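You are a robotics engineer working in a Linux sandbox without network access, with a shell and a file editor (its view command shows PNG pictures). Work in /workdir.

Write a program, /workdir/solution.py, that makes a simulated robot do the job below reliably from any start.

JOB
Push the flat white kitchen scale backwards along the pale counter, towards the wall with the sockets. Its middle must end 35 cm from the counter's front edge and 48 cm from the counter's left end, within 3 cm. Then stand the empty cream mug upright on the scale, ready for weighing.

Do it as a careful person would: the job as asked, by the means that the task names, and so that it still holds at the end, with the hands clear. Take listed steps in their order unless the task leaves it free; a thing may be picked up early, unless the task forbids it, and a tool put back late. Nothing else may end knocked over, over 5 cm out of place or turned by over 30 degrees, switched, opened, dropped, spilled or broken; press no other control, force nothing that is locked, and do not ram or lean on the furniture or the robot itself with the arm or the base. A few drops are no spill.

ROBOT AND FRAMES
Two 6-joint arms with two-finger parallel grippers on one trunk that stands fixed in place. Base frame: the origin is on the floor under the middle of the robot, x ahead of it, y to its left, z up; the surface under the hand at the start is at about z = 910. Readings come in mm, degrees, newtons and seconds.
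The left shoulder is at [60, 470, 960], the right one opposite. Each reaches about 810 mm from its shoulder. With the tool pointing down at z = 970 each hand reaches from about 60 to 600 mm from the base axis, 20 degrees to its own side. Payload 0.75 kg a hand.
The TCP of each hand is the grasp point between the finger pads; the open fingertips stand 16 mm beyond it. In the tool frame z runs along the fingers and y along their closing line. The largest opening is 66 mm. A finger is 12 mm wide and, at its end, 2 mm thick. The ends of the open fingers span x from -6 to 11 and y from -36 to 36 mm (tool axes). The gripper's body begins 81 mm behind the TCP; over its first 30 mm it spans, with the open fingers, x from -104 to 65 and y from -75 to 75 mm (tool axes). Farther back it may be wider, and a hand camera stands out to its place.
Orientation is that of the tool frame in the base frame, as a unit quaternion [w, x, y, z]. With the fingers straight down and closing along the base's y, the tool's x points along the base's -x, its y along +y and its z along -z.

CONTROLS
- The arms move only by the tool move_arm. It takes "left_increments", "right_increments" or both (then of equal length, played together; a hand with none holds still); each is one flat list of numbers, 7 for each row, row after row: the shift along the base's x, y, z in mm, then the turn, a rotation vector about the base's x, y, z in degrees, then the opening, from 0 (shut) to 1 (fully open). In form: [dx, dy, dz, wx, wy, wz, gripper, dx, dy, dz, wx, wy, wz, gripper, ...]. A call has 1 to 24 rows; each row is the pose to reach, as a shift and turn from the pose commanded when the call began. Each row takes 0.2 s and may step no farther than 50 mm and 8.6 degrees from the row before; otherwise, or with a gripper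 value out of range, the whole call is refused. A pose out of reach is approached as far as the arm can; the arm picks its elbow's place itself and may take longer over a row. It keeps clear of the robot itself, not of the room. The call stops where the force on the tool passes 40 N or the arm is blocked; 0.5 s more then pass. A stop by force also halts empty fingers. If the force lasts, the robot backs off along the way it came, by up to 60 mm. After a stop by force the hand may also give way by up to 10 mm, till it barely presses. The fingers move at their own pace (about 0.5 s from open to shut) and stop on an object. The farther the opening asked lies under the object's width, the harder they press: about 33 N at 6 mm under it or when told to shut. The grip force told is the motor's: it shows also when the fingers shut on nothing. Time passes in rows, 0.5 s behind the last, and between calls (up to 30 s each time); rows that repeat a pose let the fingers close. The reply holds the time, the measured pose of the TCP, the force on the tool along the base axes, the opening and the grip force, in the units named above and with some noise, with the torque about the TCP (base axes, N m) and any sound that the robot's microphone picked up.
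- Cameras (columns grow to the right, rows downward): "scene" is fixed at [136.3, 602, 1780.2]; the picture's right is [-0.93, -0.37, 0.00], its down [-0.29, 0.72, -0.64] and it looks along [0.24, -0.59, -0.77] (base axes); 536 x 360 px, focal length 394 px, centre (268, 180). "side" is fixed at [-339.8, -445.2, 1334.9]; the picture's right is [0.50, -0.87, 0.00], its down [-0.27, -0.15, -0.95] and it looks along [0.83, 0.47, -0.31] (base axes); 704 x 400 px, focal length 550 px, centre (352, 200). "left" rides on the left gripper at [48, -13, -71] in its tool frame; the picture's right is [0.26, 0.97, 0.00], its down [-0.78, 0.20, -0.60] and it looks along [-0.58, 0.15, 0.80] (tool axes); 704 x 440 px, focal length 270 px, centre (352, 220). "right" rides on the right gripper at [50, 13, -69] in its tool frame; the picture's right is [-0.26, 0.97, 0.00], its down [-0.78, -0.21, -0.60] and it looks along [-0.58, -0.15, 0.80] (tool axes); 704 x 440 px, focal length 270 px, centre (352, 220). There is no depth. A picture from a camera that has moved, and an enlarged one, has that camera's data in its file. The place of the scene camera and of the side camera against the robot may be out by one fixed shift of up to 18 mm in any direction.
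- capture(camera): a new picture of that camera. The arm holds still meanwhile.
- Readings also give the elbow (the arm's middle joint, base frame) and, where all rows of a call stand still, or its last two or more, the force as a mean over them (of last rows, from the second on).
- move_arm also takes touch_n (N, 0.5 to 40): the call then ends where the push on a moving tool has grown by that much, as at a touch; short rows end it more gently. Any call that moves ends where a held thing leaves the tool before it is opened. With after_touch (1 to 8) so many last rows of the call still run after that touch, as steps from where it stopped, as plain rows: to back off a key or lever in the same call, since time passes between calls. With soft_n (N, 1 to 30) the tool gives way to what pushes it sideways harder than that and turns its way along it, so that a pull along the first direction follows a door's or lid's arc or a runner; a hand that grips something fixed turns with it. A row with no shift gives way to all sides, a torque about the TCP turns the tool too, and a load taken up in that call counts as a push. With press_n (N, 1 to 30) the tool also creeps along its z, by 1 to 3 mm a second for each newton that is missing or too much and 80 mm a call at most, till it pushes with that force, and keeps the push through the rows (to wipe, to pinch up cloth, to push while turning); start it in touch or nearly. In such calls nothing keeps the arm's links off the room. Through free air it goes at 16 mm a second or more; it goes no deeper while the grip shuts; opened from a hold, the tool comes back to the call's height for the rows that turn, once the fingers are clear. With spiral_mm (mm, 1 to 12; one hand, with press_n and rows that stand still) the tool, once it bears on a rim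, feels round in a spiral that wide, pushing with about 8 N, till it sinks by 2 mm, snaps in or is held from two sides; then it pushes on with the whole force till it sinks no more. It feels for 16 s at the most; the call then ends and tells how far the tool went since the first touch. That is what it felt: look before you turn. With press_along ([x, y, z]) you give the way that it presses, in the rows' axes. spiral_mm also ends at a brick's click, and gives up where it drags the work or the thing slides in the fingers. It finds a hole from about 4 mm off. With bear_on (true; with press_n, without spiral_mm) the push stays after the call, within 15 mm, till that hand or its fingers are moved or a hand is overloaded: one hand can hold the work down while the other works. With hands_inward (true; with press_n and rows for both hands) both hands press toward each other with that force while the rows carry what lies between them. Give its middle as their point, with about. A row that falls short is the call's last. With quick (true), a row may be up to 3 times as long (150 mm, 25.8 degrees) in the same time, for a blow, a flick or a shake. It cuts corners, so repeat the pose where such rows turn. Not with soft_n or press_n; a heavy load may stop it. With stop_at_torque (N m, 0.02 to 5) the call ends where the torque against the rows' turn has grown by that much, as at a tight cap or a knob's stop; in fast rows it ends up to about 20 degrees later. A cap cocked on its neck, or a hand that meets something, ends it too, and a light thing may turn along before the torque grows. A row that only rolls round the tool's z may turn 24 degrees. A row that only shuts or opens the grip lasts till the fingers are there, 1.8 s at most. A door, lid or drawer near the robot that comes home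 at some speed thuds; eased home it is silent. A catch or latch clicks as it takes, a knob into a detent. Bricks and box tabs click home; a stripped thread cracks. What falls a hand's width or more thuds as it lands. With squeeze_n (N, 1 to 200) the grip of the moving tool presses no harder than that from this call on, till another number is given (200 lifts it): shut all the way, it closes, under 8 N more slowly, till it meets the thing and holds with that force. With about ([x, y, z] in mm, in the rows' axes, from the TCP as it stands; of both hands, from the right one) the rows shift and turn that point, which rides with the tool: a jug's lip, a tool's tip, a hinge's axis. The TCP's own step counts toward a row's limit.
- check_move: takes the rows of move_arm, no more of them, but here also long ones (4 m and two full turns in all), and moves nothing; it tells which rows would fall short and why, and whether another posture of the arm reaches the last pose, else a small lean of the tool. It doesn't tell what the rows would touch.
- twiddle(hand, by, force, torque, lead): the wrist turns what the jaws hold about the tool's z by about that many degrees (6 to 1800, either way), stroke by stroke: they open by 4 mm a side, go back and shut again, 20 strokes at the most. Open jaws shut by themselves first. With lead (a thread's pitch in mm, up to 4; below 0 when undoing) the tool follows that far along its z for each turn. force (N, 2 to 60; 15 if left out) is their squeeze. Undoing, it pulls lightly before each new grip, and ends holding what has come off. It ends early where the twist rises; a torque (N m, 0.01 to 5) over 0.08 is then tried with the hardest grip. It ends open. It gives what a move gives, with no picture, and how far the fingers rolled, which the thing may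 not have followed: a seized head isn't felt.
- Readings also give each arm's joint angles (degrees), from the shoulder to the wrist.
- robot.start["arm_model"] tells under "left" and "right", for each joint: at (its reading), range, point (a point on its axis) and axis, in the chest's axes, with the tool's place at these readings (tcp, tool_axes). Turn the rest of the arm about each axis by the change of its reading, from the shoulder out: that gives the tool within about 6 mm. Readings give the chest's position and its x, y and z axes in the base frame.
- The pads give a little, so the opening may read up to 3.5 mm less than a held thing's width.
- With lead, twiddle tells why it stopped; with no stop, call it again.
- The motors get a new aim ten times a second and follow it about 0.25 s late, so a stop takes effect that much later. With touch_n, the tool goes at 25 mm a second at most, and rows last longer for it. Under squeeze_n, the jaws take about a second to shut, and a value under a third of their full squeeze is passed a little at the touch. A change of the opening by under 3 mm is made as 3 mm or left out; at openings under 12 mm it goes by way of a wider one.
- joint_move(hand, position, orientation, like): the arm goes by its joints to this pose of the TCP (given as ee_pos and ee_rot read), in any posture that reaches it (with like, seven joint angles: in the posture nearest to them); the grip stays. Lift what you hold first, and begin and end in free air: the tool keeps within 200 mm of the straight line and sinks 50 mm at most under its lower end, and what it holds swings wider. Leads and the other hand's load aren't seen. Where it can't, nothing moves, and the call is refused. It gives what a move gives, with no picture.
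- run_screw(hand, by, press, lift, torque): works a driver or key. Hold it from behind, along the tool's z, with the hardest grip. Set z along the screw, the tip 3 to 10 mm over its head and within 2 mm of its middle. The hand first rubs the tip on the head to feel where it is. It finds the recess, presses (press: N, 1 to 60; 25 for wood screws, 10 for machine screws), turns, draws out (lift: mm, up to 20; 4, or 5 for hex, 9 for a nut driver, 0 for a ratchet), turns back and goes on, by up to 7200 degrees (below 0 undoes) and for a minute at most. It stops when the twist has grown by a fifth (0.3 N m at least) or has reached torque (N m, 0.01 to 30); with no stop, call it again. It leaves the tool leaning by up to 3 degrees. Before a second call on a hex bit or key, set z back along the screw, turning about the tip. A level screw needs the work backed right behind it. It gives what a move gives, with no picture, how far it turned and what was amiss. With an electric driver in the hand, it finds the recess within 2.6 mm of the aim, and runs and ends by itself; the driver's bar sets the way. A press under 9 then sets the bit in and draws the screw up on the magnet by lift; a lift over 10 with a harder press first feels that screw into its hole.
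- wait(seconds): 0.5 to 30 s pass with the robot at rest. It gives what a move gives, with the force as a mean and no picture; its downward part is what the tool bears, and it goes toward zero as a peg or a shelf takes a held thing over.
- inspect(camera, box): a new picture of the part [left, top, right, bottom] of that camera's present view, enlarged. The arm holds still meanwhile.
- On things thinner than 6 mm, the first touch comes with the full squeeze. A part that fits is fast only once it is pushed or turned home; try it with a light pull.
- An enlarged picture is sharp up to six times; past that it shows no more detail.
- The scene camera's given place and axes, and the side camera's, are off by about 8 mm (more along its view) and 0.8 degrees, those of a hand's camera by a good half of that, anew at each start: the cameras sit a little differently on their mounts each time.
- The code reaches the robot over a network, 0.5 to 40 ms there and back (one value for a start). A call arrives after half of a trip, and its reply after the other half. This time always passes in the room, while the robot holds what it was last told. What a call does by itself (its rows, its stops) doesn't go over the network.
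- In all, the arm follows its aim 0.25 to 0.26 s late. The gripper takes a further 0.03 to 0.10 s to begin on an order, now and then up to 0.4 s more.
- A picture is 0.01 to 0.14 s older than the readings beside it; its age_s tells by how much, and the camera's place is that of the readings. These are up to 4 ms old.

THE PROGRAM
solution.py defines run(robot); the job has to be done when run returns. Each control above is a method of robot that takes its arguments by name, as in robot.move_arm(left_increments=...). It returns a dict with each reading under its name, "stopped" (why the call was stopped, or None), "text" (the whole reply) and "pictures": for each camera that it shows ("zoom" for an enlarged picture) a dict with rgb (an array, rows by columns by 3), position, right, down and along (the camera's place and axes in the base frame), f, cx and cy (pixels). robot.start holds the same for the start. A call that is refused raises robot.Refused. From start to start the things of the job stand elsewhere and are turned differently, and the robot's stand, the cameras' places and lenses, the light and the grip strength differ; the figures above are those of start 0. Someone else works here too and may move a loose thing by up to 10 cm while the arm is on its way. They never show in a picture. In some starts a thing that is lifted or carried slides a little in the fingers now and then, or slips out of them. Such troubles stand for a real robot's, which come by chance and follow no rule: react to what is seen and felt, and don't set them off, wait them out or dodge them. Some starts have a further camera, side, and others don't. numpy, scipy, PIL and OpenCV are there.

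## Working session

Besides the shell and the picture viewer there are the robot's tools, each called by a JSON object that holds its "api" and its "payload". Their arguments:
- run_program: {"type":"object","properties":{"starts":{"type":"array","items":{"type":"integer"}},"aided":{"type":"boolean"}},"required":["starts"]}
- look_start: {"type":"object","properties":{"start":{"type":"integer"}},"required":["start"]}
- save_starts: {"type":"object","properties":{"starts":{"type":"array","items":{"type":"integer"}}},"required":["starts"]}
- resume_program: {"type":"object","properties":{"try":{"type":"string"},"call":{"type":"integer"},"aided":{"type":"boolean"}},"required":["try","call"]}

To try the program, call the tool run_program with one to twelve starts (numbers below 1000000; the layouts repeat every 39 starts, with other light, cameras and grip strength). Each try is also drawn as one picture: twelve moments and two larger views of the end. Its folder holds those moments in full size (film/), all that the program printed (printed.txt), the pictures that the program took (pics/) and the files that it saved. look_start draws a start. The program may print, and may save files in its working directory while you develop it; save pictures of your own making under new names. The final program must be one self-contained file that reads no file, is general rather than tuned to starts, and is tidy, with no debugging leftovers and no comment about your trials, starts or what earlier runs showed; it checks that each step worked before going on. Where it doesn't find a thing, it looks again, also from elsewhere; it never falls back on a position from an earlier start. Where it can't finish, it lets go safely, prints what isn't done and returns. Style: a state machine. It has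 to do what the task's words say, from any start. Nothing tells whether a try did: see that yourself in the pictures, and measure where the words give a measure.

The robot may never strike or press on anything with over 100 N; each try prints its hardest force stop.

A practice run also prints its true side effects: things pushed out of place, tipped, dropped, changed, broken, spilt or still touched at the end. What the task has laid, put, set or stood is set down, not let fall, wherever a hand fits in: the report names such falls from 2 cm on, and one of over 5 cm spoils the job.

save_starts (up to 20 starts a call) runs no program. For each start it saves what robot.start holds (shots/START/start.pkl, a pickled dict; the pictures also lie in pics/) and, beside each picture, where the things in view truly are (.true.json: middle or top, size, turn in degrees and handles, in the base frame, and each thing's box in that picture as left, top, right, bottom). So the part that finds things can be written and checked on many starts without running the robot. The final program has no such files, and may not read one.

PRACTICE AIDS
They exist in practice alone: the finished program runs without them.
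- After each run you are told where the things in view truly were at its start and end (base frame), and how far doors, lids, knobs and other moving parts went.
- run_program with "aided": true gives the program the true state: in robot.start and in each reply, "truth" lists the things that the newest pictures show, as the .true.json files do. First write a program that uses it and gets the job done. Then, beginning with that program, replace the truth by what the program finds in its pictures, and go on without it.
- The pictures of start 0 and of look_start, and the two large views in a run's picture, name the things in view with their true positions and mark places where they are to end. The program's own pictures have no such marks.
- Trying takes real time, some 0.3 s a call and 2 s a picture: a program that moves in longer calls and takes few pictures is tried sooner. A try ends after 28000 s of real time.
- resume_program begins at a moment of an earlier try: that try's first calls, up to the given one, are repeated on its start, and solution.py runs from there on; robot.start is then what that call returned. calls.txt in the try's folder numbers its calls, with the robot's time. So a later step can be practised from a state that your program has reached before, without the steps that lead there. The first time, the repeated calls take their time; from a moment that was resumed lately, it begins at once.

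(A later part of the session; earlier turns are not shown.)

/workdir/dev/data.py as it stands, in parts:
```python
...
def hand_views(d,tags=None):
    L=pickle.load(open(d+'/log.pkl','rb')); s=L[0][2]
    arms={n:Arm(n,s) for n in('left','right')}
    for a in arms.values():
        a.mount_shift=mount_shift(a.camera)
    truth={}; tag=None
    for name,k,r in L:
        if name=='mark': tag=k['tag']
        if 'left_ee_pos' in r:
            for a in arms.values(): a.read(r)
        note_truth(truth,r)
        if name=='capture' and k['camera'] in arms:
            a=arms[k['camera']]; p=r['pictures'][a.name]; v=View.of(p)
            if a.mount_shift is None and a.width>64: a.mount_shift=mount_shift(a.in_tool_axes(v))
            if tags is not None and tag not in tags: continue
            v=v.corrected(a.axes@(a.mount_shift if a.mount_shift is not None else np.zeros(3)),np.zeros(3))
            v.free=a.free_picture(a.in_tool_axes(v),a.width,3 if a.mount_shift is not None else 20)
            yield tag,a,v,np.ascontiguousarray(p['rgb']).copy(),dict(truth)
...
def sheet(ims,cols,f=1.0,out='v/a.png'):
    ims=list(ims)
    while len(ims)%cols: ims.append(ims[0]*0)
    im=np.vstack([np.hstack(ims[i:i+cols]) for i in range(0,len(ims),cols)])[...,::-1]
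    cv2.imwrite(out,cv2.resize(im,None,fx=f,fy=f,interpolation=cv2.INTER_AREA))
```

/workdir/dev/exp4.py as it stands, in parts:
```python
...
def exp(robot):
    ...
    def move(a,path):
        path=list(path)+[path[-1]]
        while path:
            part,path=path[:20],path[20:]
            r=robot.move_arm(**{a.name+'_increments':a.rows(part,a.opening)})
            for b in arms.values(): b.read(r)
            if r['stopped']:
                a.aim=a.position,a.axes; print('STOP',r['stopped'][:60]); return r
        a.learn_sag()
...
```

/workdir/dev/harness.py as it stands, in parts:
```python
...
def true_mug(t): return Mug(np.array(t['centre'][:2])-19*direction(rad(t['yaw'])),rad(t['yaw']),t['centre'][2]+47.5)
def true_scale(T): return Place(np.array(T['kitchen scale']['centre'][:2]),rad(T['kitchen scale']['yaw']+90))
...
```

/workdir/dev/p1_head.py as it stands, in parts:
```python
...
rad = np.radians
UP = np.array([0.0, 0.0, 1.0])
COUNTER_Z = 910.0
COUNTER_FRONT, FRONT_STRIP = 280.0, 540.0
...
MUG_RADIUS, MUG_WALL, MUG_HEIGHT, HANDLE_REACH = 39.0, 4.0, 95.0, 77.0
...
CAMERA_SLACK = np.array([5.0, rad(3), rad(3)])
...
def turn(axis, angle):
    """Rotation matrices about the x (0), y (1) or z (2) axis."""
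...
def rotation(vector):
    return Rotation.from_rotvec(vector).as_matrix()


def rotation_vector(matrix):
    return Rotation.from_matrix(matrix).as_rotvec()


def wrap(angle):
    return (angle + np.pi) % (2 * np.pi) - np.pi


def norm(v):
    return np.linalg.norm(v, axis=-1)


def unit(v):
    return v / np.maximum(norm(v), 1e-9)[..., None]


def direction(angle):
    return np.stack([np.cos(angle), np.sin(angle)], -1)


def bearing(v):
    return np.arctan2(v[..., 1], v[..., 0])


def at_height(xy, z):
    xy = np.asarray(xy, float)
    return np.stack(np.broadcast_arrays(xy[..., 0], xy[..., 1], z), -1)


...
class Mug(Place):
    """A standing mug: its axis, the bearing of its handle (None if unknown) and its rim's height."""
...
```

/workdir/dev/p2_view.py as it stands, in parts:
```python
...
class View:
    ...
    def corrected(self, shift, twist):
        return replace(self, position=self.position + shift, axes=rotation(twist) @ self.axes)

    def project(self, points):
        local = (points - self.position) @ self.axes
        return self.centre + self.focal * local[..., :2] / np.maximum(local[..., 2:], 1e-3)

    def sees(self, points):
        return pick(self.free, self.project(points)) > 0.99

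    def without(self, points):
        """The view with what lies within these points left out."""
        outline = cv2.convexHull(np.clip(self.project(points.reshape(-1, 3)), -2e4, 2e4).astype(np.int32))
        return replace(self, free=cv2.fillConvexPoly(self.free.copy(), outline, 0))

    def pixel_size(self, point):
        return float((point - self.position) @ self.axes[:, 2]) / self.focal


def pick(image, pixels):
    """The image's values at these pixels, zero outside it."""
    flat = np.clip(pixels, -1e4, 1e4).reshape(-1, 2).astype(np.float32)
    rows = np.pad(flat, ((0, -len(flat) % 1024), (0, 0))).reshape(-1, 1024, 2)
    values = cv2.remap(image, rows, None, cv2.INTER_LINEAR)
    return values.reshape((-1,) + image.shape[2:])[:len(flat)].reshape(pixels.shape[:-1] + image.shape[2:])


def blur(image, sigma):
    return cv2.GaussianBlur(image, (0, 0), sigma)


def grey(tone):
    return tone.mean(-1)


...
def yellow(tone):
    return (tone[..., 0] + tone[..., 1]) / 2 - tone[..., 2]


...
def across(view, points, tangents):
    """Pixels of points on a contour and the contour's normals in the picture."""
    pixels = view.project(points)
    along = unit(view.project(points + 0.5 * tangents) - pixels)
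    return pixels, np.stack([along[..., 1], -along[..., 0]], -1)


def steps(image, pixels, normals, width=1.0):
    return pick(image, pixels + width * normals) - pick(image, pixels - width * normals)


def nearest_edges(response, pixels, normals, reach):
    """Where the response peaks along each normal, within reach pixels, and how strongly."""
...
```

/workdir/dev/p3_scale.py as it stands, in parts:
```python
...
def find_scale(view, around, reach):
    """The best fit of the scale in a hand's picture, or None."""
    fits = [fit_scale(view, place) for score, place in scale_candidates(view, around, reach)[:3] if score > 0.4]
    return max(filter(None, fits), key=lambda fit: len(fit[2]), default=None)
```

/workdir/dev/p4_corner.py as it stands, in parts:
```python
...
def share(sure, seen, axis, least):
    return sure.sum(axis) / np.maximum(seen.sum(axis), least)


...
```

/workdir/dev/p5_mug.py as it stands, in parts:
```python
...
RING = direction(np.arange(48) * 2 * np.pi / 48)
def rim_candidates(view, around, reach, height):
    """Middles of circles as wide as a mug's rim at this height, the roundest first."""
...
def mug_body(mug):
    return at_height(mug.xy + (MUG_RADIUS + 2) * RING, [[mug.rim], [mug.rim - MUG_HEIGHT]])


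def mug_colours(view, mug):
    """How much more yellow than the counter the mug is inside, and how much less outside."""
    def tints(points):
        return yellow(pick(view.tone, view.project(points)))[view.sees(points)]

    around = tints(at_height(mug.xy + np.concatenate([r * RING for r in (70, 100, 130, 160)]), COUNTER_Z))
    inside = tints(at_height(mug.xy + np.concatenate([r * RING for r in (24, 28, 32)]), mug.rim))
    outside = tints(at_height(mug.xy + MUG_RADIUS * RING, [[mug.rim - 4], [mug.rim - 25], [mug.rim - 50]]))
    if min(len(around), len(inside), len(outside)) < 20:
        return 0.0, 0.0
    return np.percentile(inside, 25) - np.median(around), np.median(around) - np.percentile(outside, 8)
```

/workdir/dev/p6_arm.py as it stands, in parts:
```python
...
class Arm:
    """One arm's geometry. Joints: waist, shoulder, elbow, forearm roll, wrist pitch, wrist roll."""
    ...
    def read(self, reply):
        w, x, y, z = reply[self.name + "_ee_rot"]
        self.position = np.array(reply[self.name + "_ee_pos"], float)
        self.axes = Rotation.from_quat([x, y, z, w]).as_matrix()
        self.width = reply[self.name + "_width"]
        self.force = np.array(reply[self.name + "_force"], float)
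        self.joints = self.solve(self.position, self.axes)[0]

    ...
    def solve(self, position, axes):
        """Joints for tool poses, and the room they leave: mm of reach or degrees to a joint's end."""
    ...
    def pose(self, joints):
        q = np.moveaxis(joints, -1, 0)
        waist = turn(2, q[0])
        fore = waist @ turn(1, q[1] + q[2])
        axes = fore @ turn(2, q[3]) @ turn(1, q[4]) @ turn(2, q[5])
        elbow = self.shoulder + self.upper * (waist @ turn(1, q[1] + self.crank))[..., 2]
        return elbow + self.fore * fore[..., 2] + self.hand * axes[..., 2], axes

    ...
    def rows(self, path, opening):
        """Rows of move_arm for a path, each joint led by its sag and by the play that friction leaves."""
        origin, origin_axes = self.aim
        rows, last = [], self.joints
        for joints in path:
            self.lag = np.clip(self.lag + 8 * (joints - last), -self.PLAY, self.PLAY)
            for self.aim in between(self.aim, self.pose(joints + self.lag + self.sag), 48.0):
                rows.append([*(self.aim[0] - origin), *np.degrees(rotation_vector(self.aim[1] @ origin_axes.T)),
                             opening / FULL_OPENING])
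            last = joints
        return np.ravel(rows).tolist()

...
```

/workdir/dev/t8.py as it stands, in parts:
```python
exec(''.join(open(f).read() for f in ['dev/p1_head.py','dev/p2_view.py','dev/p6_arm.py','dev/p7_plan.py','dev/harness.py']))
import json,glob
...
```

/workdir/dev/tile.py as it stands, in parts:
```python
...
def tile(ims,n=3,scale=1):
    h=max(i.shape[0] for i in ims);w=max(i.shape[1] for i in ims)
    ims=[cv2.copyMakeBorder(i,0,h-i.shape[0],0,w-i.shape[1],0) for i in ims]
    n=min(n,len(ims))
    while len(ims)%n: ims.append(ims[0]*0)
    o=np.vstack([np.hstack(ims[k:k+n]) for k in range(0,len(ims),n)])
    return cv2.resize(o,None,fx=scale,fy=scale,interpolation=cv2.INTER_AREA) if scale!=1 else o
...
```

View /workdir/v/a.png

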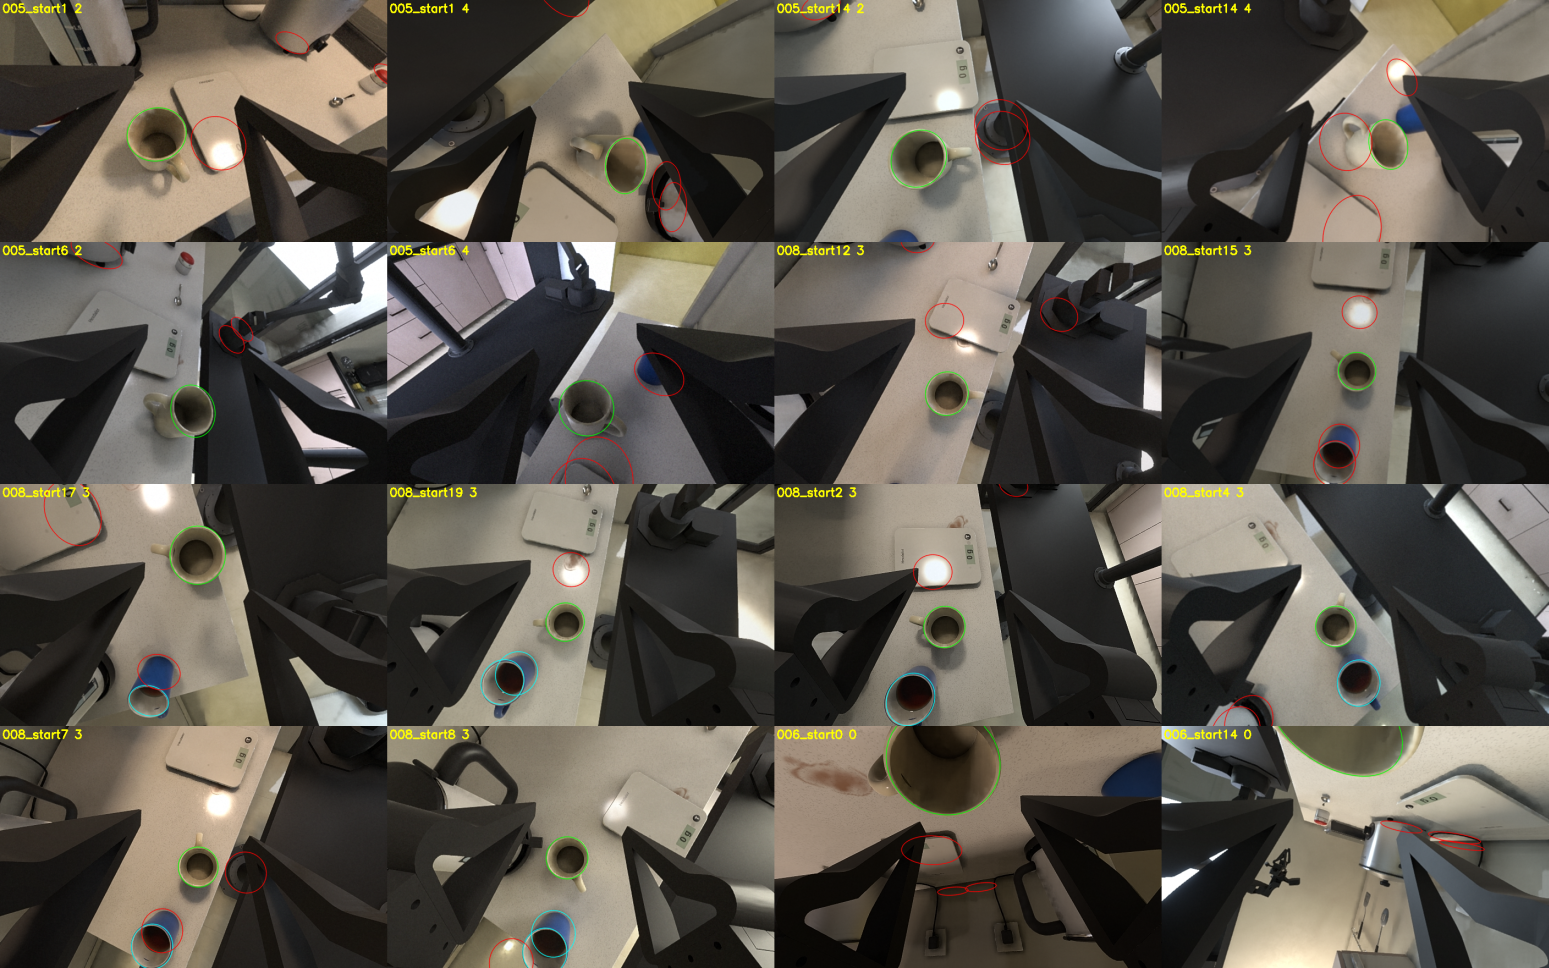

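```bash
cd /workdir; python3 - <<'E'
s=open('dev/p5_mug.py').read()
s=s[:s.index('def mug_colours')]+'''def mug_kind(view, mug):
    """Tells "cream" from "other" mugs by their colours against the counter's; None if it is no mug."""
    def tones(points):
        return pick(view.tone, view.project(points))[view.sees(points)]

    around = tones(at_height(mug.xy + np.concatenate([r * RING for r in (70, 100, 130, 160)]), COUNTER_Z))
    inside = tones(at_height(mug.xy + np.concatenate([r * RING for r in (24, 28, 32)]), mug.rim))
    outside = tones(at_height(mug.xy + MUG_RADIUS * RING, [[mug.rim - 4], [mug.rim - 25], [mug.rim - 50]]))
    if min(len(around), len(inside), len(outside)) < 20:
        return None
    creamy = np.percentile(yellow(inside), 25) - np.median(yellow(around))
    bluish = np.median(yellow(around)) - np.percentile(yellow(outside), 8)
    if creamy > 0.06 and bluish < 0.07:
        return "cream"
    return "other" if creamy > -0.08 and bluish > 0.13 and np.median(grey(inside)) < np.median(grey(around)) else None


def find_handle(view, mug, sign):
    """The bearing of a handle that is more (sign 1) or less (-1) yellow than what lies beside it; or None."""
    angles = rad(np.arange(0, 360, 3))
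    arc = np.array([[48, 12], [54, 13], [60, 16], [66, 23], [70, 33], [71, 45]])
    local = arc[:, None, :1] * [1, 0] + np.array([0, 13, -13])[:, None] * [0, 1]
    points = at_height(mug.xy + np.einsum("kij,abj->kabi", turn(2, angles)[:, :2, :2], local), mug.rim - arc[:, 1:])
    tint = sign * pick(yellow(blur(view.tone, 1.0)), view.project(points))
    seen = view.without(mug_body(mug)).sees(points).all(-1)
    ridge = tint[..., 0] - (tint[..., 1:].max(-1) + tint[..., 1:].mean(-1)) / 2
    score = blur(np.tile(share(np.clip(ridge, -0.2, 0.2) * seen, seen, 1, 4), 3)[None], 1.5)[0, len(angles):-len(angles)]
    DBG.append(round(float(score.max()),2))
    return wrap(angles[np.argmax(score)]) if score.max() > 0.04 else None


def mug_contour(eye, mug):
    """Points, tangents and outward directions of the edges that a mug shows to an eye, and which are inner ones."""
    radial, tangents = at_height(RING, 0.0), at_height(RING @ [[0, 1], [-1, 0]], 0.0)
    lip = at_height(mug.xy, mug.rim - MUG_WALL / 2) + (MUG_RADIUS - MUG_WALL / 2) * radial
    facing = ((eye - lip) * radial).sum(1) > 0
    outward = unit(np.cross(tangents, eye - lip))
    lip = lip + np.where(facing, -1, 1)[:, None] * MUG_WALL / 2 * outward
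    points, along, out, inner = [lip], [tangents], [outward], [facing]
    offset = eye[:2] - mug.xy
    if norm(offset) > 1.5 * MUG_RADIUS:
        for side in (1, -1):
            flank = direction(bearing(offset) + side * np.arccos(MUG_RADIUS / norm(offset)))
            points.append(at_height(mug.xy + MUG_RADIUS * flank, mug.rim - np.arange(10.0, 80.0, 7.0)))
            along.append(np.tile(UP, (10, 1)))
            out.append(np.tile([*flank, 0.0], (10, 1)))
            inner.append(np.zeros(10, bool))
    return map(np.concatenate, (points, along, out, inner))


def fit_mug(view, mug, slack):
    """Refines a mug's place and the camera's height and tilt together. Gives view and mug, or None."""
    def unpack(p):
        return view.corrected(p[2] * UP, [p[3], p[4], 0.0]), replace(mug, xy=p[:2])

    def response(pixels, normals):
        change = steps(smooth, pixels, normals, 1.2)
        return np.where(inner[:, None], 0.4 * grey(change), 0.15 * np.abs(grey(change)) - yellow(change))

    def errors(p):
        seen, _ = unpack(p)
        misses = ((seen.project(points + at_height(p[:2] - xy, 0.0)) - edges) * normals).sum(1)
        return np.concatenate([np.arctan(weight * misses / noise), p[2:] / slack])

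    size = view.pixel_size(at_height(mug.xy, mug.rim))
    smooth, noise = blur(view.tone, max(0.8, 0.6 / size)), 0.6 + 0.4 / size
    p = np.array([*mug.xy, 0.0, 0.0, 0.0])
    for reach in (5.0, 3.0, 2.0):
        seen, now = unpack(p)
        xy = now.xy
        points, tangents, outward, inner = mug_contour(seen.position, now)
        pixels, normals = across(seen, points, tangents)
        normals *= np.sign(((seen.project(points + outward) - pixels) * normals).sum(1))[:, None]
        edges, strength = nearest_edges(response, pixels, normals, max(reach / size, 2.0))
        free = pick(view.free, pixels + 3 * normals) * pick(view.free, pixels - 3 * normals) > 0.99
        weight = np.clip(strength / 0.04, 0, 1) * free
        fit = least_squares(errors, p, x_scale=[1, 1, 1, 0.01, 0.01])
        p = fit.x
    good = ((weight > 0.4) & (np.abs(fit.fun[:len(weight)]) < 0.7))[:len(RING)]
    DBG.append((int(good.sum()),int(free[:48].sum())))
    return unpack(p) if good.sum() > max(18, 0.6 * free[:len(RING)].sum()) else None
'''
open('dev/p5_mug.py','w').write(s)
E
cat > dev/t9.py <<'E'
exec(open('dev/data.py').read())
ims=[]
def tl(v2,v): return np.array([v2.position[2]-v.position[2],*np.degrees(rotation_vector(v2.axes@v.axes.T)[:2])])
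for d in sys.argv[1:]:
    for i,(tag,a,v,im,T) in enumerate(hand_views(d,['mug','hover'])):
        M=true_mug(T['cream']); B=true_mug(T['blue']); t=time.time(); DBG.clear()
        c=rim_candidates(v,np.array([430,50.]),(190,420),1005); out=f'{d[5:]} {tag[0]}{i} '
        ks=[(mug_kind(v,Mug(xy)),xy) for s,xy in c if s>0.45]; out+=' '.join(str(k) for k,xy in ks if k)
        c=[xy for k,xy in ks if k=='cream']
        if not c and tag=='hover': c=[ks[0][1]]
        r=fit_mug(v,Mug(c[0]),CAMERA_SLACK) if c else None
        if r:
            v2,m=r; h=find_handle(v2,m,1)
            out+=f' err{m.xy-M.xy} cam{tl(v2,v)} h{None if h is None else round(np.degrees(wrap(h-M.yaw)))}'
            f=find_scale(v,true_scale(T).xy,(80,80))
            if f and len(f[2])==4: out+=f' scale cam{tl(f[0],v)} err{f[1].xy-true_scale(T).xy}'
            for P in list(mug_contour(v2.position,m))[0]: cv2.circle(im,tuple((v2.project(P)*16).astype(int)),8,(0,255,0),-1,cv2.LINE_AA,4)
            u=v2.project(at_height(m.xy,975)); r_=max(70/v2.pixel_size(at_height(m.xy,985)),60)
            im=cv2.warpAffine(im,np.array([[130/r_,0,130-u[0]*130/r_],[0,130/r_,130-u[1]*130/r_]]),(260,260),flags=cv2.INTER_CUBIC); ims.append(im)
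        print(out,DBG)
sheet(ims[:18],6,1)
E
python3 dev/t9.py runs/005* runs/008* runs/006*
```

```text
005_start1 m0 cream err[-8.4 -0.1] cam[ 6.1 -3.   5.3] h-6 [(40, 48), 0.06]
005_start1 m1 cream err[-5.9 -8. ] cam[-2.6 -4.2  0.9] h-87 [(40, 48), 0.07]
005_start14 m0 cream err[-14.5   7.4] cam[-2.5  2.9  4.4] h0 [(46, 48), 0.07]
005_start14 m1 cream err[-5.   2.2] cam[ 0.1 -0.7 -0.1] h-81 [(48, 48), 0.1]
005_start6 m0 cream err[-1.5 -1.5] cam[ 5.4 -1.6  1.3] h-1 [(36, 48), 0.06]
005_start6 m1 cream [(27, 48)]
008_start12 m0 cream err[12.2 15.6] cam[-2.2  1.9 -0.3] h-2 scale cam[ 5.8 -2.7  2.5] err[-0.6 -9.8] [(35, 48), 0.07]
008_start15 m0 cream other err[-36.6 -37.4] cam[ 4.5 -2.6  3.6] h6 [(35, 48), 0.1]
008_start17 m0 cream other err[ 7.1 -0.5] cam[-0.5  0.2  0.3] h-3 [(38, 48), 0.1]
008_start19 m0 cream other err[11.6  4.4] cam[ 5.4 -0.8 -1.1] h0 scale cam[ 5.5 -3.  -0.6] err[ 11.4 -11. ] [(43, 48), 0.11]
008_start2 m0 cream other err[ 4.8 -1.2] cam[-0.5  1.   0.3] h0 scale cam[3.9 1.1 3.2] err[-8.2 -4.5] [(38, 48), 0.09]
008_start4 m0 cream other err[ 4.  -5.7] cam[-4.   0.3  1. ] h-3 [(47, 48), 0.07]
008_start7 m0 cream other err[-4.3  2.3] cam[ 1.1 -0.   0.1] h3 scale cam[ 3.1  0.1 -2.2] err[20.6  3.4] [(37, 48), 0.09]
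008_start8 m0 other cream err[10.6  5.4] cam[-0.5 -0.1 -1.4] h-1 [(37, 48), 0.1]
006_start0 h0 cream err[5.  0.6] cam[-4.3 -2.3 -2.4] hNone [(29, 41), 0.03]
006_start14 h0  err[  4.4 -11. ] cam[-6.4 -0.5 -0. ] hNone [(21, 27), 0.0]
```

View /workdir/v/a.png

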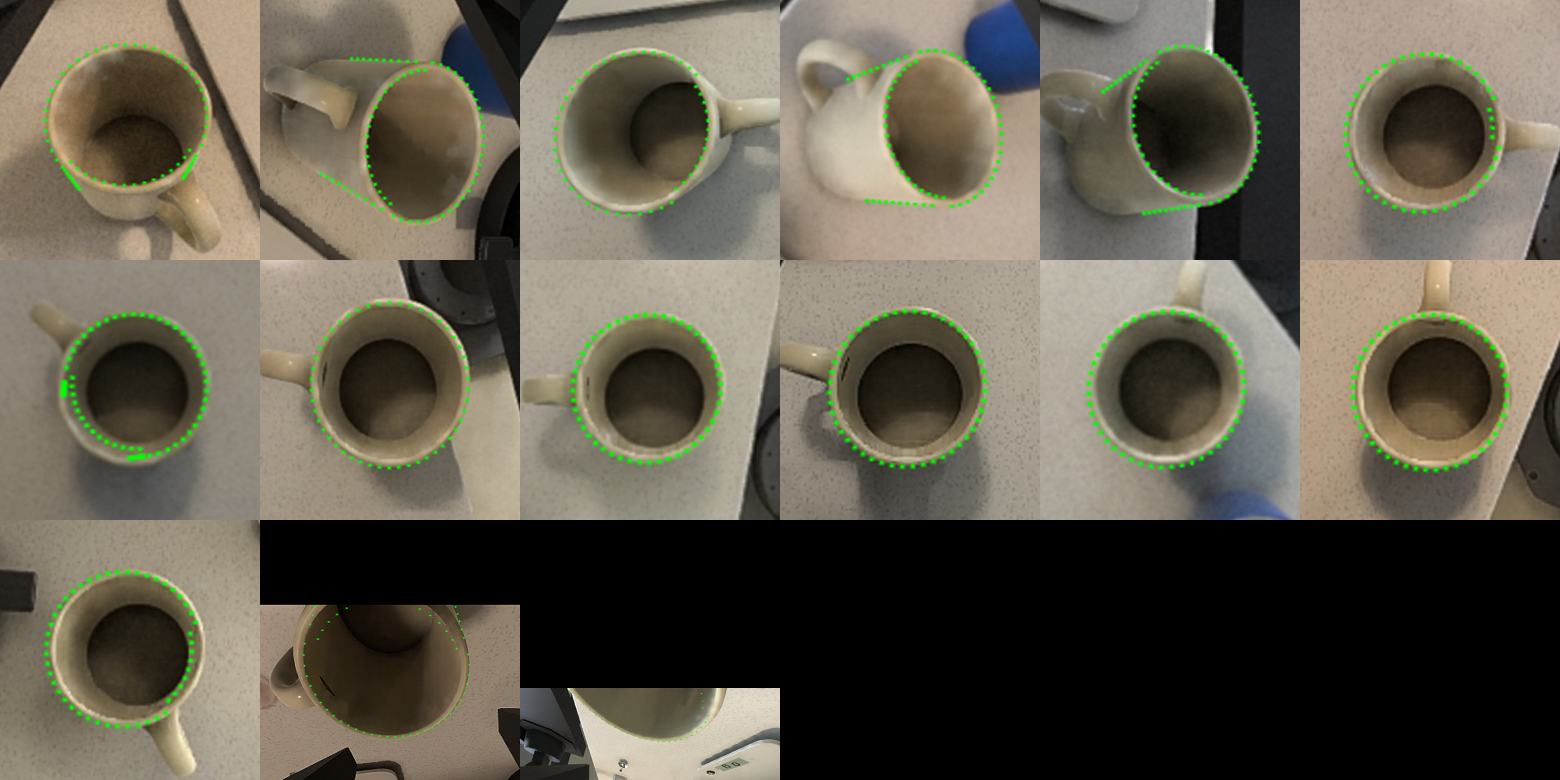

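```bash
cd /workdir; python3 - <<'E'
s=open('dev/p5_mug.py').read()
s=s[:s.index('def mug_contour')]+'''def mug_contour(eye, mug):
    """Points and tangents of the edges that a mug shows to an eye, and which of them lie inside it.

    The tangents run so that the mug's middle is on the same side of all of them."""
    radial, tangents = at_height(RING, 0.0), at_height(RING @ [[0, 1], [-1, 0]], 0.0)
    lip = at_height(mug.xy, mug.rim - MUG_WALL / 2) + (MUG_RADIUS - MUG_WALL / 2) * radial
    near_side = ((eye - lip) * radial).sum(1) > 0
    lip = lip + np.where(near_side, -1, 1)[:, None] * MUG_WALL / 2 * unit(np.cross(tangents, eye - lip))
    floor = at_height(mug.xy + MUG_FLOOR[0] * RING, mug.rim - MUG_FLOOR[1])
    crossing = floor + (eye - floor) * MUG_FLOOR[1] / (eye[2] - floor[0, 2])
    in_sight = norm(crossing[:, :2] - mug.xy) < MUG_RADIUS - 2.5 * MUG_WALL
    parts = [(lip, tangents, near_side), (floor[in_sight], tangents[in_sight], np.ones(in_sight.sum(), bool))]
    offset = eye[:2] - mug.xy
    if norm(offset) > 2 * MUG_RADIUS:
        for side in (1, -1):
            flank = mug.xy + MUG_RADIUS * direction(bearing(offset) + side * np.arccos(MUG_RADIUS / norm(offset)))
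            parts.append((at_height(flank, mug.rim - np.arange(10.0, 80.0, 7.0)), np.tile(side * UP, (10, 1)), np.zeros(10, bool)))
    return map(np.concatenate, zip(*parts))


def fit_mug(view, mug, slack):
    """Refines a mug's place and the camera's height and tilt together. Gives view and mug, or None."""
    def unpack(p):
        return view.corrected(p[2] * UP, [p[3], p[4], 0.0]), replace(mug, xy=p[:2])

    def response(pixels, normals):
        return np.where(inner[:, None], 0.5 * steps(grey(smooth), pixels, normals, 1.2), -steps(creaminess, pixels, normals, 1.2))

    def errors(p):
        misses = ((unpack(p)[0].project(points + at_height(p[:2] - now.xy, 0.0)) - edges) * normals).sum(1)
        return np.concatenate([np.arctan(weight * misses / (0.6 + 0.4 / size)), p[2:] / slack])

    size = view.pixel_size(at_height(mug.xy, mug.rim))
    smooth = blur(view.tone, max(0.8, 0.6 / size))
    creaminess = np.tanh((yellow(smooth) - np.median(yellow(counter_tones(view, mug))) - 0.045) / 0.06) * 0.06
    p = np.array([*mug.xy, 0.0, 0.0, 0.0])
    for reach in (6.0, 4.0, 2.0):
        seen, now = unpack(p)
        points, tangents, inner = mug_contour(seen.position, now)
        pixels, normals = across(seen, points, tangents)
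        normals = -normals
        edges, strength = nearest_edges(response, pixels, normals, max(reach / size, 2.0))
        free = pick(view.free, pixels + 3 * normals) * pick(view.free, pixels - 3 * normals) > 0.99
        weight = np.clip(strength / 0.04, 0, 1) * free
        fit = least_squares(errors, p, x_scale=[1, 1, 1, 0.01, 0.01])
        p = fit.x
    good = ((weight > 0.4) & (np.abs(fit.fun[:len(weight)]) < 0.7))[:len(RING)]
    DBG.append((int(good.sum()),int(free[:48].sum()),np.round([np.median(fit.fun[:48][free[:48]&~inner[:48]]),np.median(fit.fun[48:len(inner)][inner[48:]])],1)))
    return unpack(p) if good.sum() > max(18, 0.6 * free[:len(RING)].sum()) else None
MUG_FLOOR=[35,89]
'''
s=s.replace('''def mug_kind(view, mug):
    """Tells "cream" from "other" mugs by their colours against the counter's; None if it is no mug."""
    def tones(points):
        return pick(view.tone, view.project(points))[view.sees(points)]

    around = tones(at_height(mug.xy + np.concatenate([r * RING for r in (70, 100, 130, 160)]), COUNTER_Z))
''','''def counter_tones(view, mug):
    points = at_height(mug.xy + np.concatenate([r * RING for r in (55, 80, 105, 130, 155)]), COUNTER_Z)
    return view.without(mug_body(mug)).tones(points[points[:, 0] > COUNTER_FRONT + 15])


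def mug_kind(view, mug):
    """Tells "cream" from "other" mugs by their colours against the counter's; None if it is no mug."""
    around = counter_tones(view, mug)
''').replace('inside = tones(','inside = view.tones(').replace('outside = tones(','outside = view.tones(')
open('dev/p5_mug.py','w').write(s)
s=open('dev/p2_view.py').read()
s=s.replace('''    def without(''','''    def tones(self, points):
        return pick(self.tone, self.project(points))[self.sees(points)]

    def without(''')
open('dev/p2_view.py','w').write(s)
E
python3 - <<'E'
exec(open('/workdir/dev/data.py').read().replace("dev/","/workdir/dev/"))
tag,a,v,im,T=next(hand_views('/workdir/runs/008_start7',['mug'])); M=true_mug(T['cream'])
for eye in (v,v.corrected(np.array([150,0,0.]),np.zeros(3))):
    P,Tn,I=mug_contour(eye.position,M); px,n=across(eye,P,Tn); c=eye.project(at_height(M.xy,P[:,2]))
    print(np.sign(((px-c)*n).sum(1)).astype(int))
E
```

```text
[-1 -1 -1 -1 -1 -1 -1 -1 -1 -1 -1 -1 -1 -1 -1 -1 -1 -1 -1 -1 -1 -1 -1 -1 -1 -1 -1 -1 -1 -1 -1 -1 -1 -1 -1 -1 -1 -1 -1 -1 -1 -1 -1 -1 -1 -1 -1 -1 -1 -1 -1 -1 -1 -1 -1 -1 -1 -1 -1 -1 -1 -1 -1 -1 -1 -1
 -1 -1 -1 -1 -1 -1 -1 -1 -1 -1 -1 -1 -1 -1 -1 -1 -1 -1 -1 -1 -1 -1 -1 -1 -1 -1 -1 -1 -1 -1]
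[-1 -1 -1 -1 -1 -1 -1 -1 -1 -1 -1 -1 -1 -1 -1 -1 -1 -1 -1 -1 -1 -1 -1 -1 -1 -1 -1 -1 -1 -1 -1 -1 -1 -1 -1 -1 -1 -1 -1 -1 -1 -1 -1 -1 -1 -1 -1 -1 -1 -1 -1 -1 -1 -1 -1 -1 -1 -1 -1 -1 -1 -1 -1 -1 -1 -1
 -1 -1 -1 -1 -1 -1 -1 -1 -1 -1 -1 -1 -1 -1 -1 -1 -1]
```

```bash
cd /workdir; cat >> dev/t9.py <<'E'
print('calibration')
rows=[]
for d in sys.argv[1:]:
    for i,(tag,a,v,im,T) in enumerate(hand_views(d,['mug','survey'])):
        if a.name!='left': continue
        f=find_scale(v,true_scale(T).xy,(120,120))
        if not f or len(f[2])<4: continue
        v2=f[0]; M=true_mug(T['cream']); c=[xy for s,xy in rim_candidates(v2,M.xy,(60,60),1005) if s>.6 and mug_kind(v2,Mug(xy))=='cream']
        if not c: continue
        DBG.clear(); r=fit_mug(v2,Mug(c[0]),np.array([20,.1,.1]))
        if r: print(d[5:],tag,round(v2.position[2]-1005),round(norm(v2.position[:2]-M.xy)),tl(r[0],v2),DBG)
E
python3 dev/t9.py runs/005* runs/008* runs/006* | sed 's/array//g'
```

```text
005_start1 m0 cream err[ 0.9 -4.8] cam[-7.5 -4.2  1.7] h-6 [(40, 48, ([-0.1,  0. ])), 0.05]
005_start1 m1 cream err[-6.4 -5.3] cam[-6.6 -2.6  0.7] h-90 [(42, 48, ([-0.1,  nan])), 0.07]
005_start14 m0 cream err[0.1 5.8] cam[-12.1   2.7   0. ] hNone [(36, 48, ([0. , 0.1])), 0.04]
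005_start14 m1 cream err[-7.2  4.8] cam[0.7 0.1 0.6] h-81 [(44, 48, ([ 0.1, -0.8])), 0.1]
005_start6 m0 cream err[-2.4 -3. ] cam[ 3.5 -2.   1.7] h-1 [(36, 48, ([-0.1,  0. ])), 0.06]
005_start6 m1 cream err[-10.6  -3.4] cam[3.6 0.8 5.2] h2 [(29, 48, ([0.2, 0.1])), 0.05]
008_start12 m0 cream err[ 5.3 -5.1] cam[-2.8 -2.3  1. ] h-2 scale cam[ 5.8 -2.7  2.5] err[-0.6 -9.8] [(47, 48, ([-0.1,  0.2])), 0.07]
008_start15 m0 cream other err[15.2  1.5] cam[-15.8   3.8  -5.6] h6 [(41, 48, ([-0.2,  0.4])), 0.11]
008_start17 m0 cream other err[-2.3 -2. ] cam[-2.8 -0.1  2.7] h-3 [(37, 48, ([-0.3,  0.8])), 0.1]
008_start19 m0 cream other err[12.  -6.9] cam[-3.9 -2.9 -1.5] h0 scale cam[ 5.5 -3.  -0.6] err[ 11.4 -11. ] [(45, 48, ([-0.1,  0.3])), 0.11]
008_start2 m0 cream other err[ 0.8 -6.1] cam[-10.4   0.    1.1] h3 scale cam[3.9 1.1 3.2] err[-8.2 -4.5] [(45, 48, ([-0.2,  0.3])), 0.1]
008_start4 m0 cream other err[4.3 1.9] cam[-5.8  1.9  0.9] h-6 [(47, 48, ([-0.2,  0.5])), 0.06]
008_start7 m0 cream other err[14.8  9.7] cam[-5.8  1.6 -3.7] h3 scale cam[ 3.1  0.1 -2.2] err[20.6  3.4] [(45, 48, ([-0.1,  0.5])), 0.08]
008_start8 m0 other cream err[ 4.  -1.1] cam[-5.9 -1.3 -0.3] h-1 [(45, 48, ([-0.1,  0.3])), 0.1]
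006_start0 h0 cream err[-4.   1.9] cam[-5.6 -1.4  0.1] hNone [(29, 39, ([ 0., -0.])), 0.04]
006_start14 h0  err[  4.3 -18.5] cam[-7.9 -2.1  0. ] hNone [(23, 31, ([0.1, nan])), 0.0]
calibration
005_start14 survey 369 83 [-10.7  -0.8  -2.1] [(32, 48, ([-0.1,  0.2]))]
005_start6 survey 354 231 [-3.   0.4  0.8] [(41, 48, ([0.1, 0.1]))]
005_start6 survey 376 190 [ 0.6 -0.5  2.3] [(35, 48, ([-0.5,  0.2]))]
008_start12 survey 370 131 [-1.9 -0.  -0. ] [(42, 48, ([-0.2,  0.1]))]
008_start12 survey 319 221 [ 2.4  0.1 -0.8] [(43, 48, ([-0.1,  0.1]))]
008_start12 survey 345 127 [-2.1  0.1  0.2] [(38, 45, ([-0. ,  0.1]))]
008_start12 mug 283 23 [-8.7  0.3 -1.5] [(47, 48, ([-0.1,  0.2]))]
008_start17 survey 295 193 [-0.3  0.1  0.4] [(38, 48, ([ 0., -0.]))]
008_start19 survey 374 66 [-8.2 -0.6 -0. ] [(38, 48, ([-0.1,  0.1]))]
008_start19 survey 325 185 [-2.9  0.9  1.4] [(48, 48, ([0., 0.]))]
008_start19 survey 420 142 [-1.6 -0.   0.7] [(43, 48, ([ 0., -0.]))]
008_start19 mug 311 24 [-9.9 -0.1 -0.9] [(45, 48, ([-0.1,  0.2]))]
008_start2 survey 378 57 [-16.2  -0.9  -8.8] [(42, 48, ([-0. ,  0.1]))]
008_start2 survey 267 29 [-12.5   0.5   0.7] [(29, 29, ([-0.1,  0.1]))]
008_start2 survey 354 153 [-11.4  -0.2   0.7] [(46, 48, ([-0.,  0.]))]
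008_start2 mug 291 22 [-15.3  -1.2  -1.8] [(45, 48, ([-0.1,  0.3]))]
008_start4 survey 423 93 [ 1.3 -0.7  1.7] [(39, 48, ([-0., -0.]))]
008_start4 survey 347 124 [-2.8 -0.3  0.7] [(44, 48, ([-0.1,  0. ]))]
008_start7 survey 361 57 [-7.7 -0.3  1.2] [(32, 39, ([-0.3,  0.1]))]
008_start7 survey 262 162 [-1.4  0.4  0.1] [(31, 37, ([-0.2,  0.1]))]
008_start7 mug 296 7 [-10.3   2.2  -1.2] [(45, 48, ([-0.1,  0.4]))]
008_start8 survey 396 155 [-17.6   0.    0.1] [(31, 38, ([ 0. , -0.1]))]
numpy/_core/fromnumeric.py:3860: RuntimeWarning: Mean of empty slice.
  return _methods._mean(a, axis=axis, dtype=dtype,
numpy/_core/_methods.py:144: RuntimeWarning: invalid value encountered in scalar divide
  ret = ret.dtype.type(ret / rcount)
```

View /workdir/v/a.png

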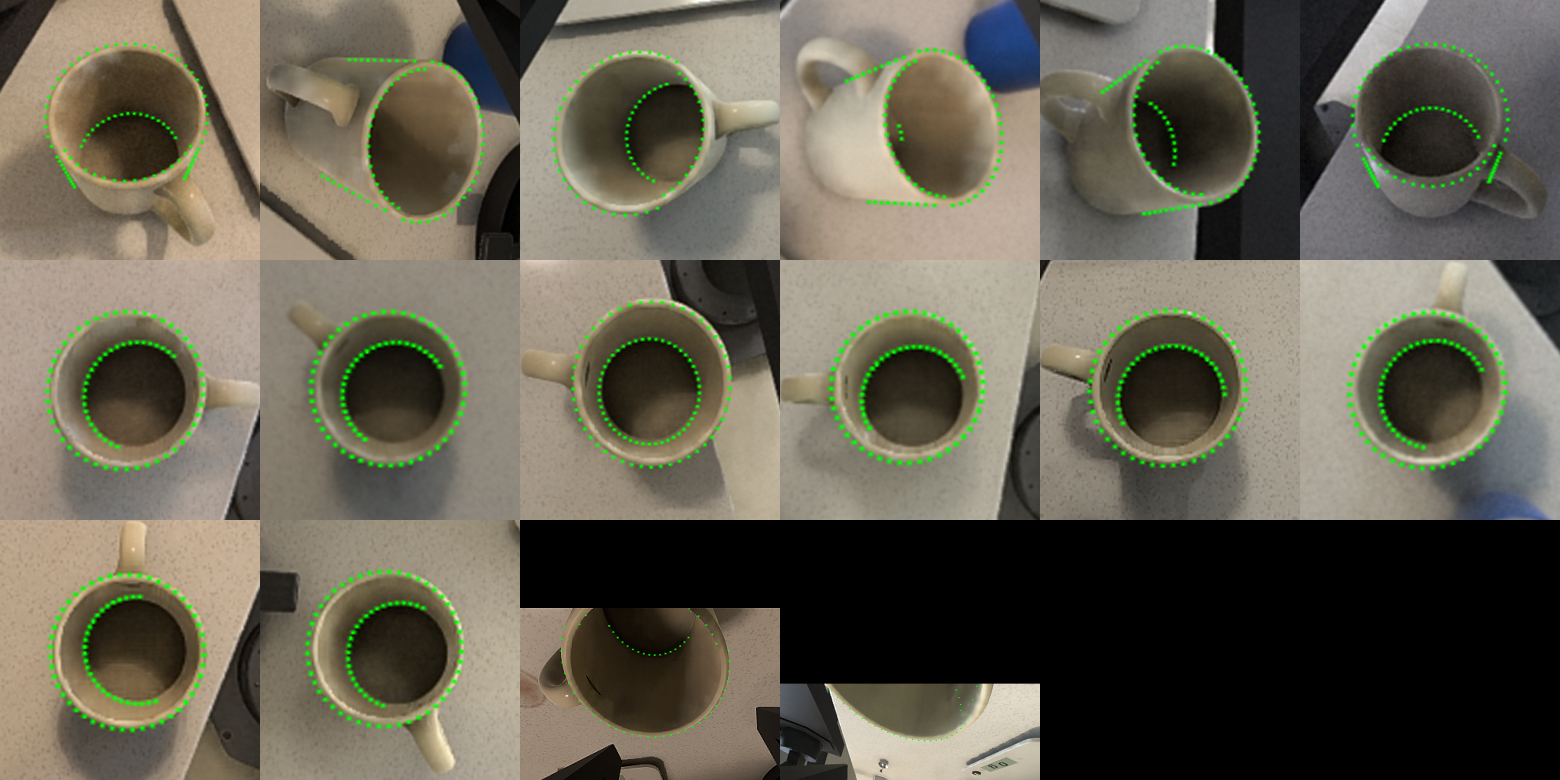

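```bash
cd /workdir; cat > dev/lag.py <<'E'
exec(open('dev/data.py').read())
np.set_printoptions(precision=2)
D=[]
for d in sys.argv[1:]:
    L=pickle.load(open(d+'/log.pkl','rb')); s=L[0][2]
    arms={n:Arm(n,s) for n in('left','right')}
    aim={n:(a.position,a.axes) for n,a in arms.items()}; seq={n:[] for n in arms}; dead=set()
    for name,k,r in L:
        if name!='move_arm': continue
        for n,a in arms.items():
            q0=a.joints; a.read(r)
            if n+'_increments' in k and n not in dead:
                rows=np.reshape(k[n+'_increments'],(-1,7))
                P=aim[n][0]+rows[:,:3]; A=rotation(rad(rows[:,3:6]))@aim[n][1]; aim[n]=(P[-1],A[-1])
                if r['stopped'] or a.width<40 or (a.position[2]<931 and '007' in d): dead.add(n); continue
                seq[n].append((q0,a.solve(P,A)[0],a.joints))
    for n in arms:
        if len(seq[n])>2: D.append((arms[n],seq[n],d))
def grav(a,q):
    P,A=a.pose(q); W=P-a.hand*A[:,2]; w=turn(2,q[0]); E=a.shoulder+a.upper*(w@turn(1,q[1]+a.crank))[:,2]; H=P-0.55*a.hand*A[:,2]
    r=lambda X,Y:(X-Y)@w[:,0]
    f=w@turn(1,q[1]+q[2]); ax3=f[:,2]; ax4=(f@turn(2,q[3]))[:,1]; tq=np.cross(H-W,-UP)
    return np.array([0,(r(E,a.shoulder)+r(W,a.shoulder)+r(H,a.shoulder))/1000,(0.5*r(W,E)+r(H,E))/500,tq@ax3/100,tq@ax4/100,A[:,2]@np.cross(-A[:,0],-UP)])
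def replay(p,k,rate,split=False):
    out=[];big=[]
    for a,seq,d in D:
        s=np.zeros(6)
        for i,(q0,path,q1) in enumerate(seq):
            q=q0.copy(); g0=grav(a,seq[0][0])
            for u in path:
                c=u-s-k*(grav(a,u)-g0); q=np.clip(q,c-p,c+p)
            e=q-q1
            moved=(np.abs(q1-q0)>rad(.05))|(np.abs(q-q0)>rad(.05))
            s=s+(rate if i else 1)*e*moved
            if i: out.append(np.concatenate([np.degrees(e),a.pose(q)[0]-a.pose(q1)[0]])); big.append(np.abs(q1-q0).max()>rad(12))
    out=np.array(out); big=np.array(big)
    return (out,big) if split else out
for rate in (1,.5,.25):
    f=least_squares(lambda x:replay(rad(x[:6]),rad(x[6:]),rate)[:,:6].ravel(),np.r_[np.full(6,.4),np.zeros(6)],loss='soft_l1',f_scale=.3,max_nfev=12)
    o,b=replay(rad(f.x[:6]),rad(f.x[6:]),rate,True); print(rate,f.x,'big',b.sum(),o[b].std(0),'small',o[~b].std(0))
for p in (np.zeros(6),Arm.PLAY/2,Arm.PLAY):
  for rate in (1,.5):
    o,b=replay(p,np.zeros(6),rate,True); print(np.degrees(p[1]),rate,'big',o[b].std(0),'small',o[~b].std(0))
E
python3 dev/lag.py runs/005* runs/006* runs/007* runs/008*
```

```text
1 [ 0.07  0.99  0.36  0.08  0.2   0.1   0.   -0.76 -8.25 -1.42 -3.2   1.19] big 47 [0.69 0.82 1.12 0.97 0.93 1.35 3.21 3.31 4.69] small [0.28 0.37 0.5  0.37 0.32 0.53 2.88 1.92 3.35]
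0.5 [ 0.08  0.95  0.42 -6.16  0.23  0.17  0.   -0.4  -9.27 -1.6  -2.87  0.6 ] big 47 [0.68 0.79 1.06 0.93 0.95 1.37 3.25 3.21 4.8 ] small [0.26 0.34 0.51 0.36 0.41 0.45 2.63 1.97 3.47]
0.25 [ 0.1   0.92  0.46 -3.11  0.28  0.2   0.   -0.33 -9.5  -1.42 -2.77  1.11] big 47 [0.72 0.83 1.05 0.98 0.97 1.53 3.57 3.17 4.85] small [0.26 0.33 0.63 0.36 0.58 0.43 2.68 2.01 3.89]
0.0 1 big [0.67 1.27 1.29 1.22 1.16 1.37 4.49 3.76 6.79] small [0.31 1.07 0.75 0.42 0.35 0.52 3.53 2.42 7.55]
0.0 0.5 big [0.66 1.17 1.28 1.2  1.12 1.38 4.34 3.33 6.61] small [0.3  1.   0.7  0.37 0.37 0.43 3.2  2.2  7.96]
0.325 1 big [0.73 0.99 1.33 1.13 1.06 1.37 3.82 3.19 5.55] small [0.3  0.78 0.47 0.43 0.32 0.57 2.86 1.89 5.41]
0.325 0.5 big [0.7  0.93 1.25 1.13 1.03 1.37 3.94 2.76 5.44] small [0.26 0.72 0.49 0.39 0.34 0.46 2.53 1.75 5.9 ]
0.65 1 big [0.84 0.84 1.5  1.14 1.04 1.45 3.79 3.43 5.23] small [0.42 0.54 0.51 0.71 0.44 0.72 2.93 3.07 4.19]
0.65 0.5 big [0.8  0.8  1.34 1.13 1.   1.4  4.03 2.96 4.95] small [0.32 0.47 0.51 0.58 0.42 0.58 2.44 2.49 4.4 ]
```

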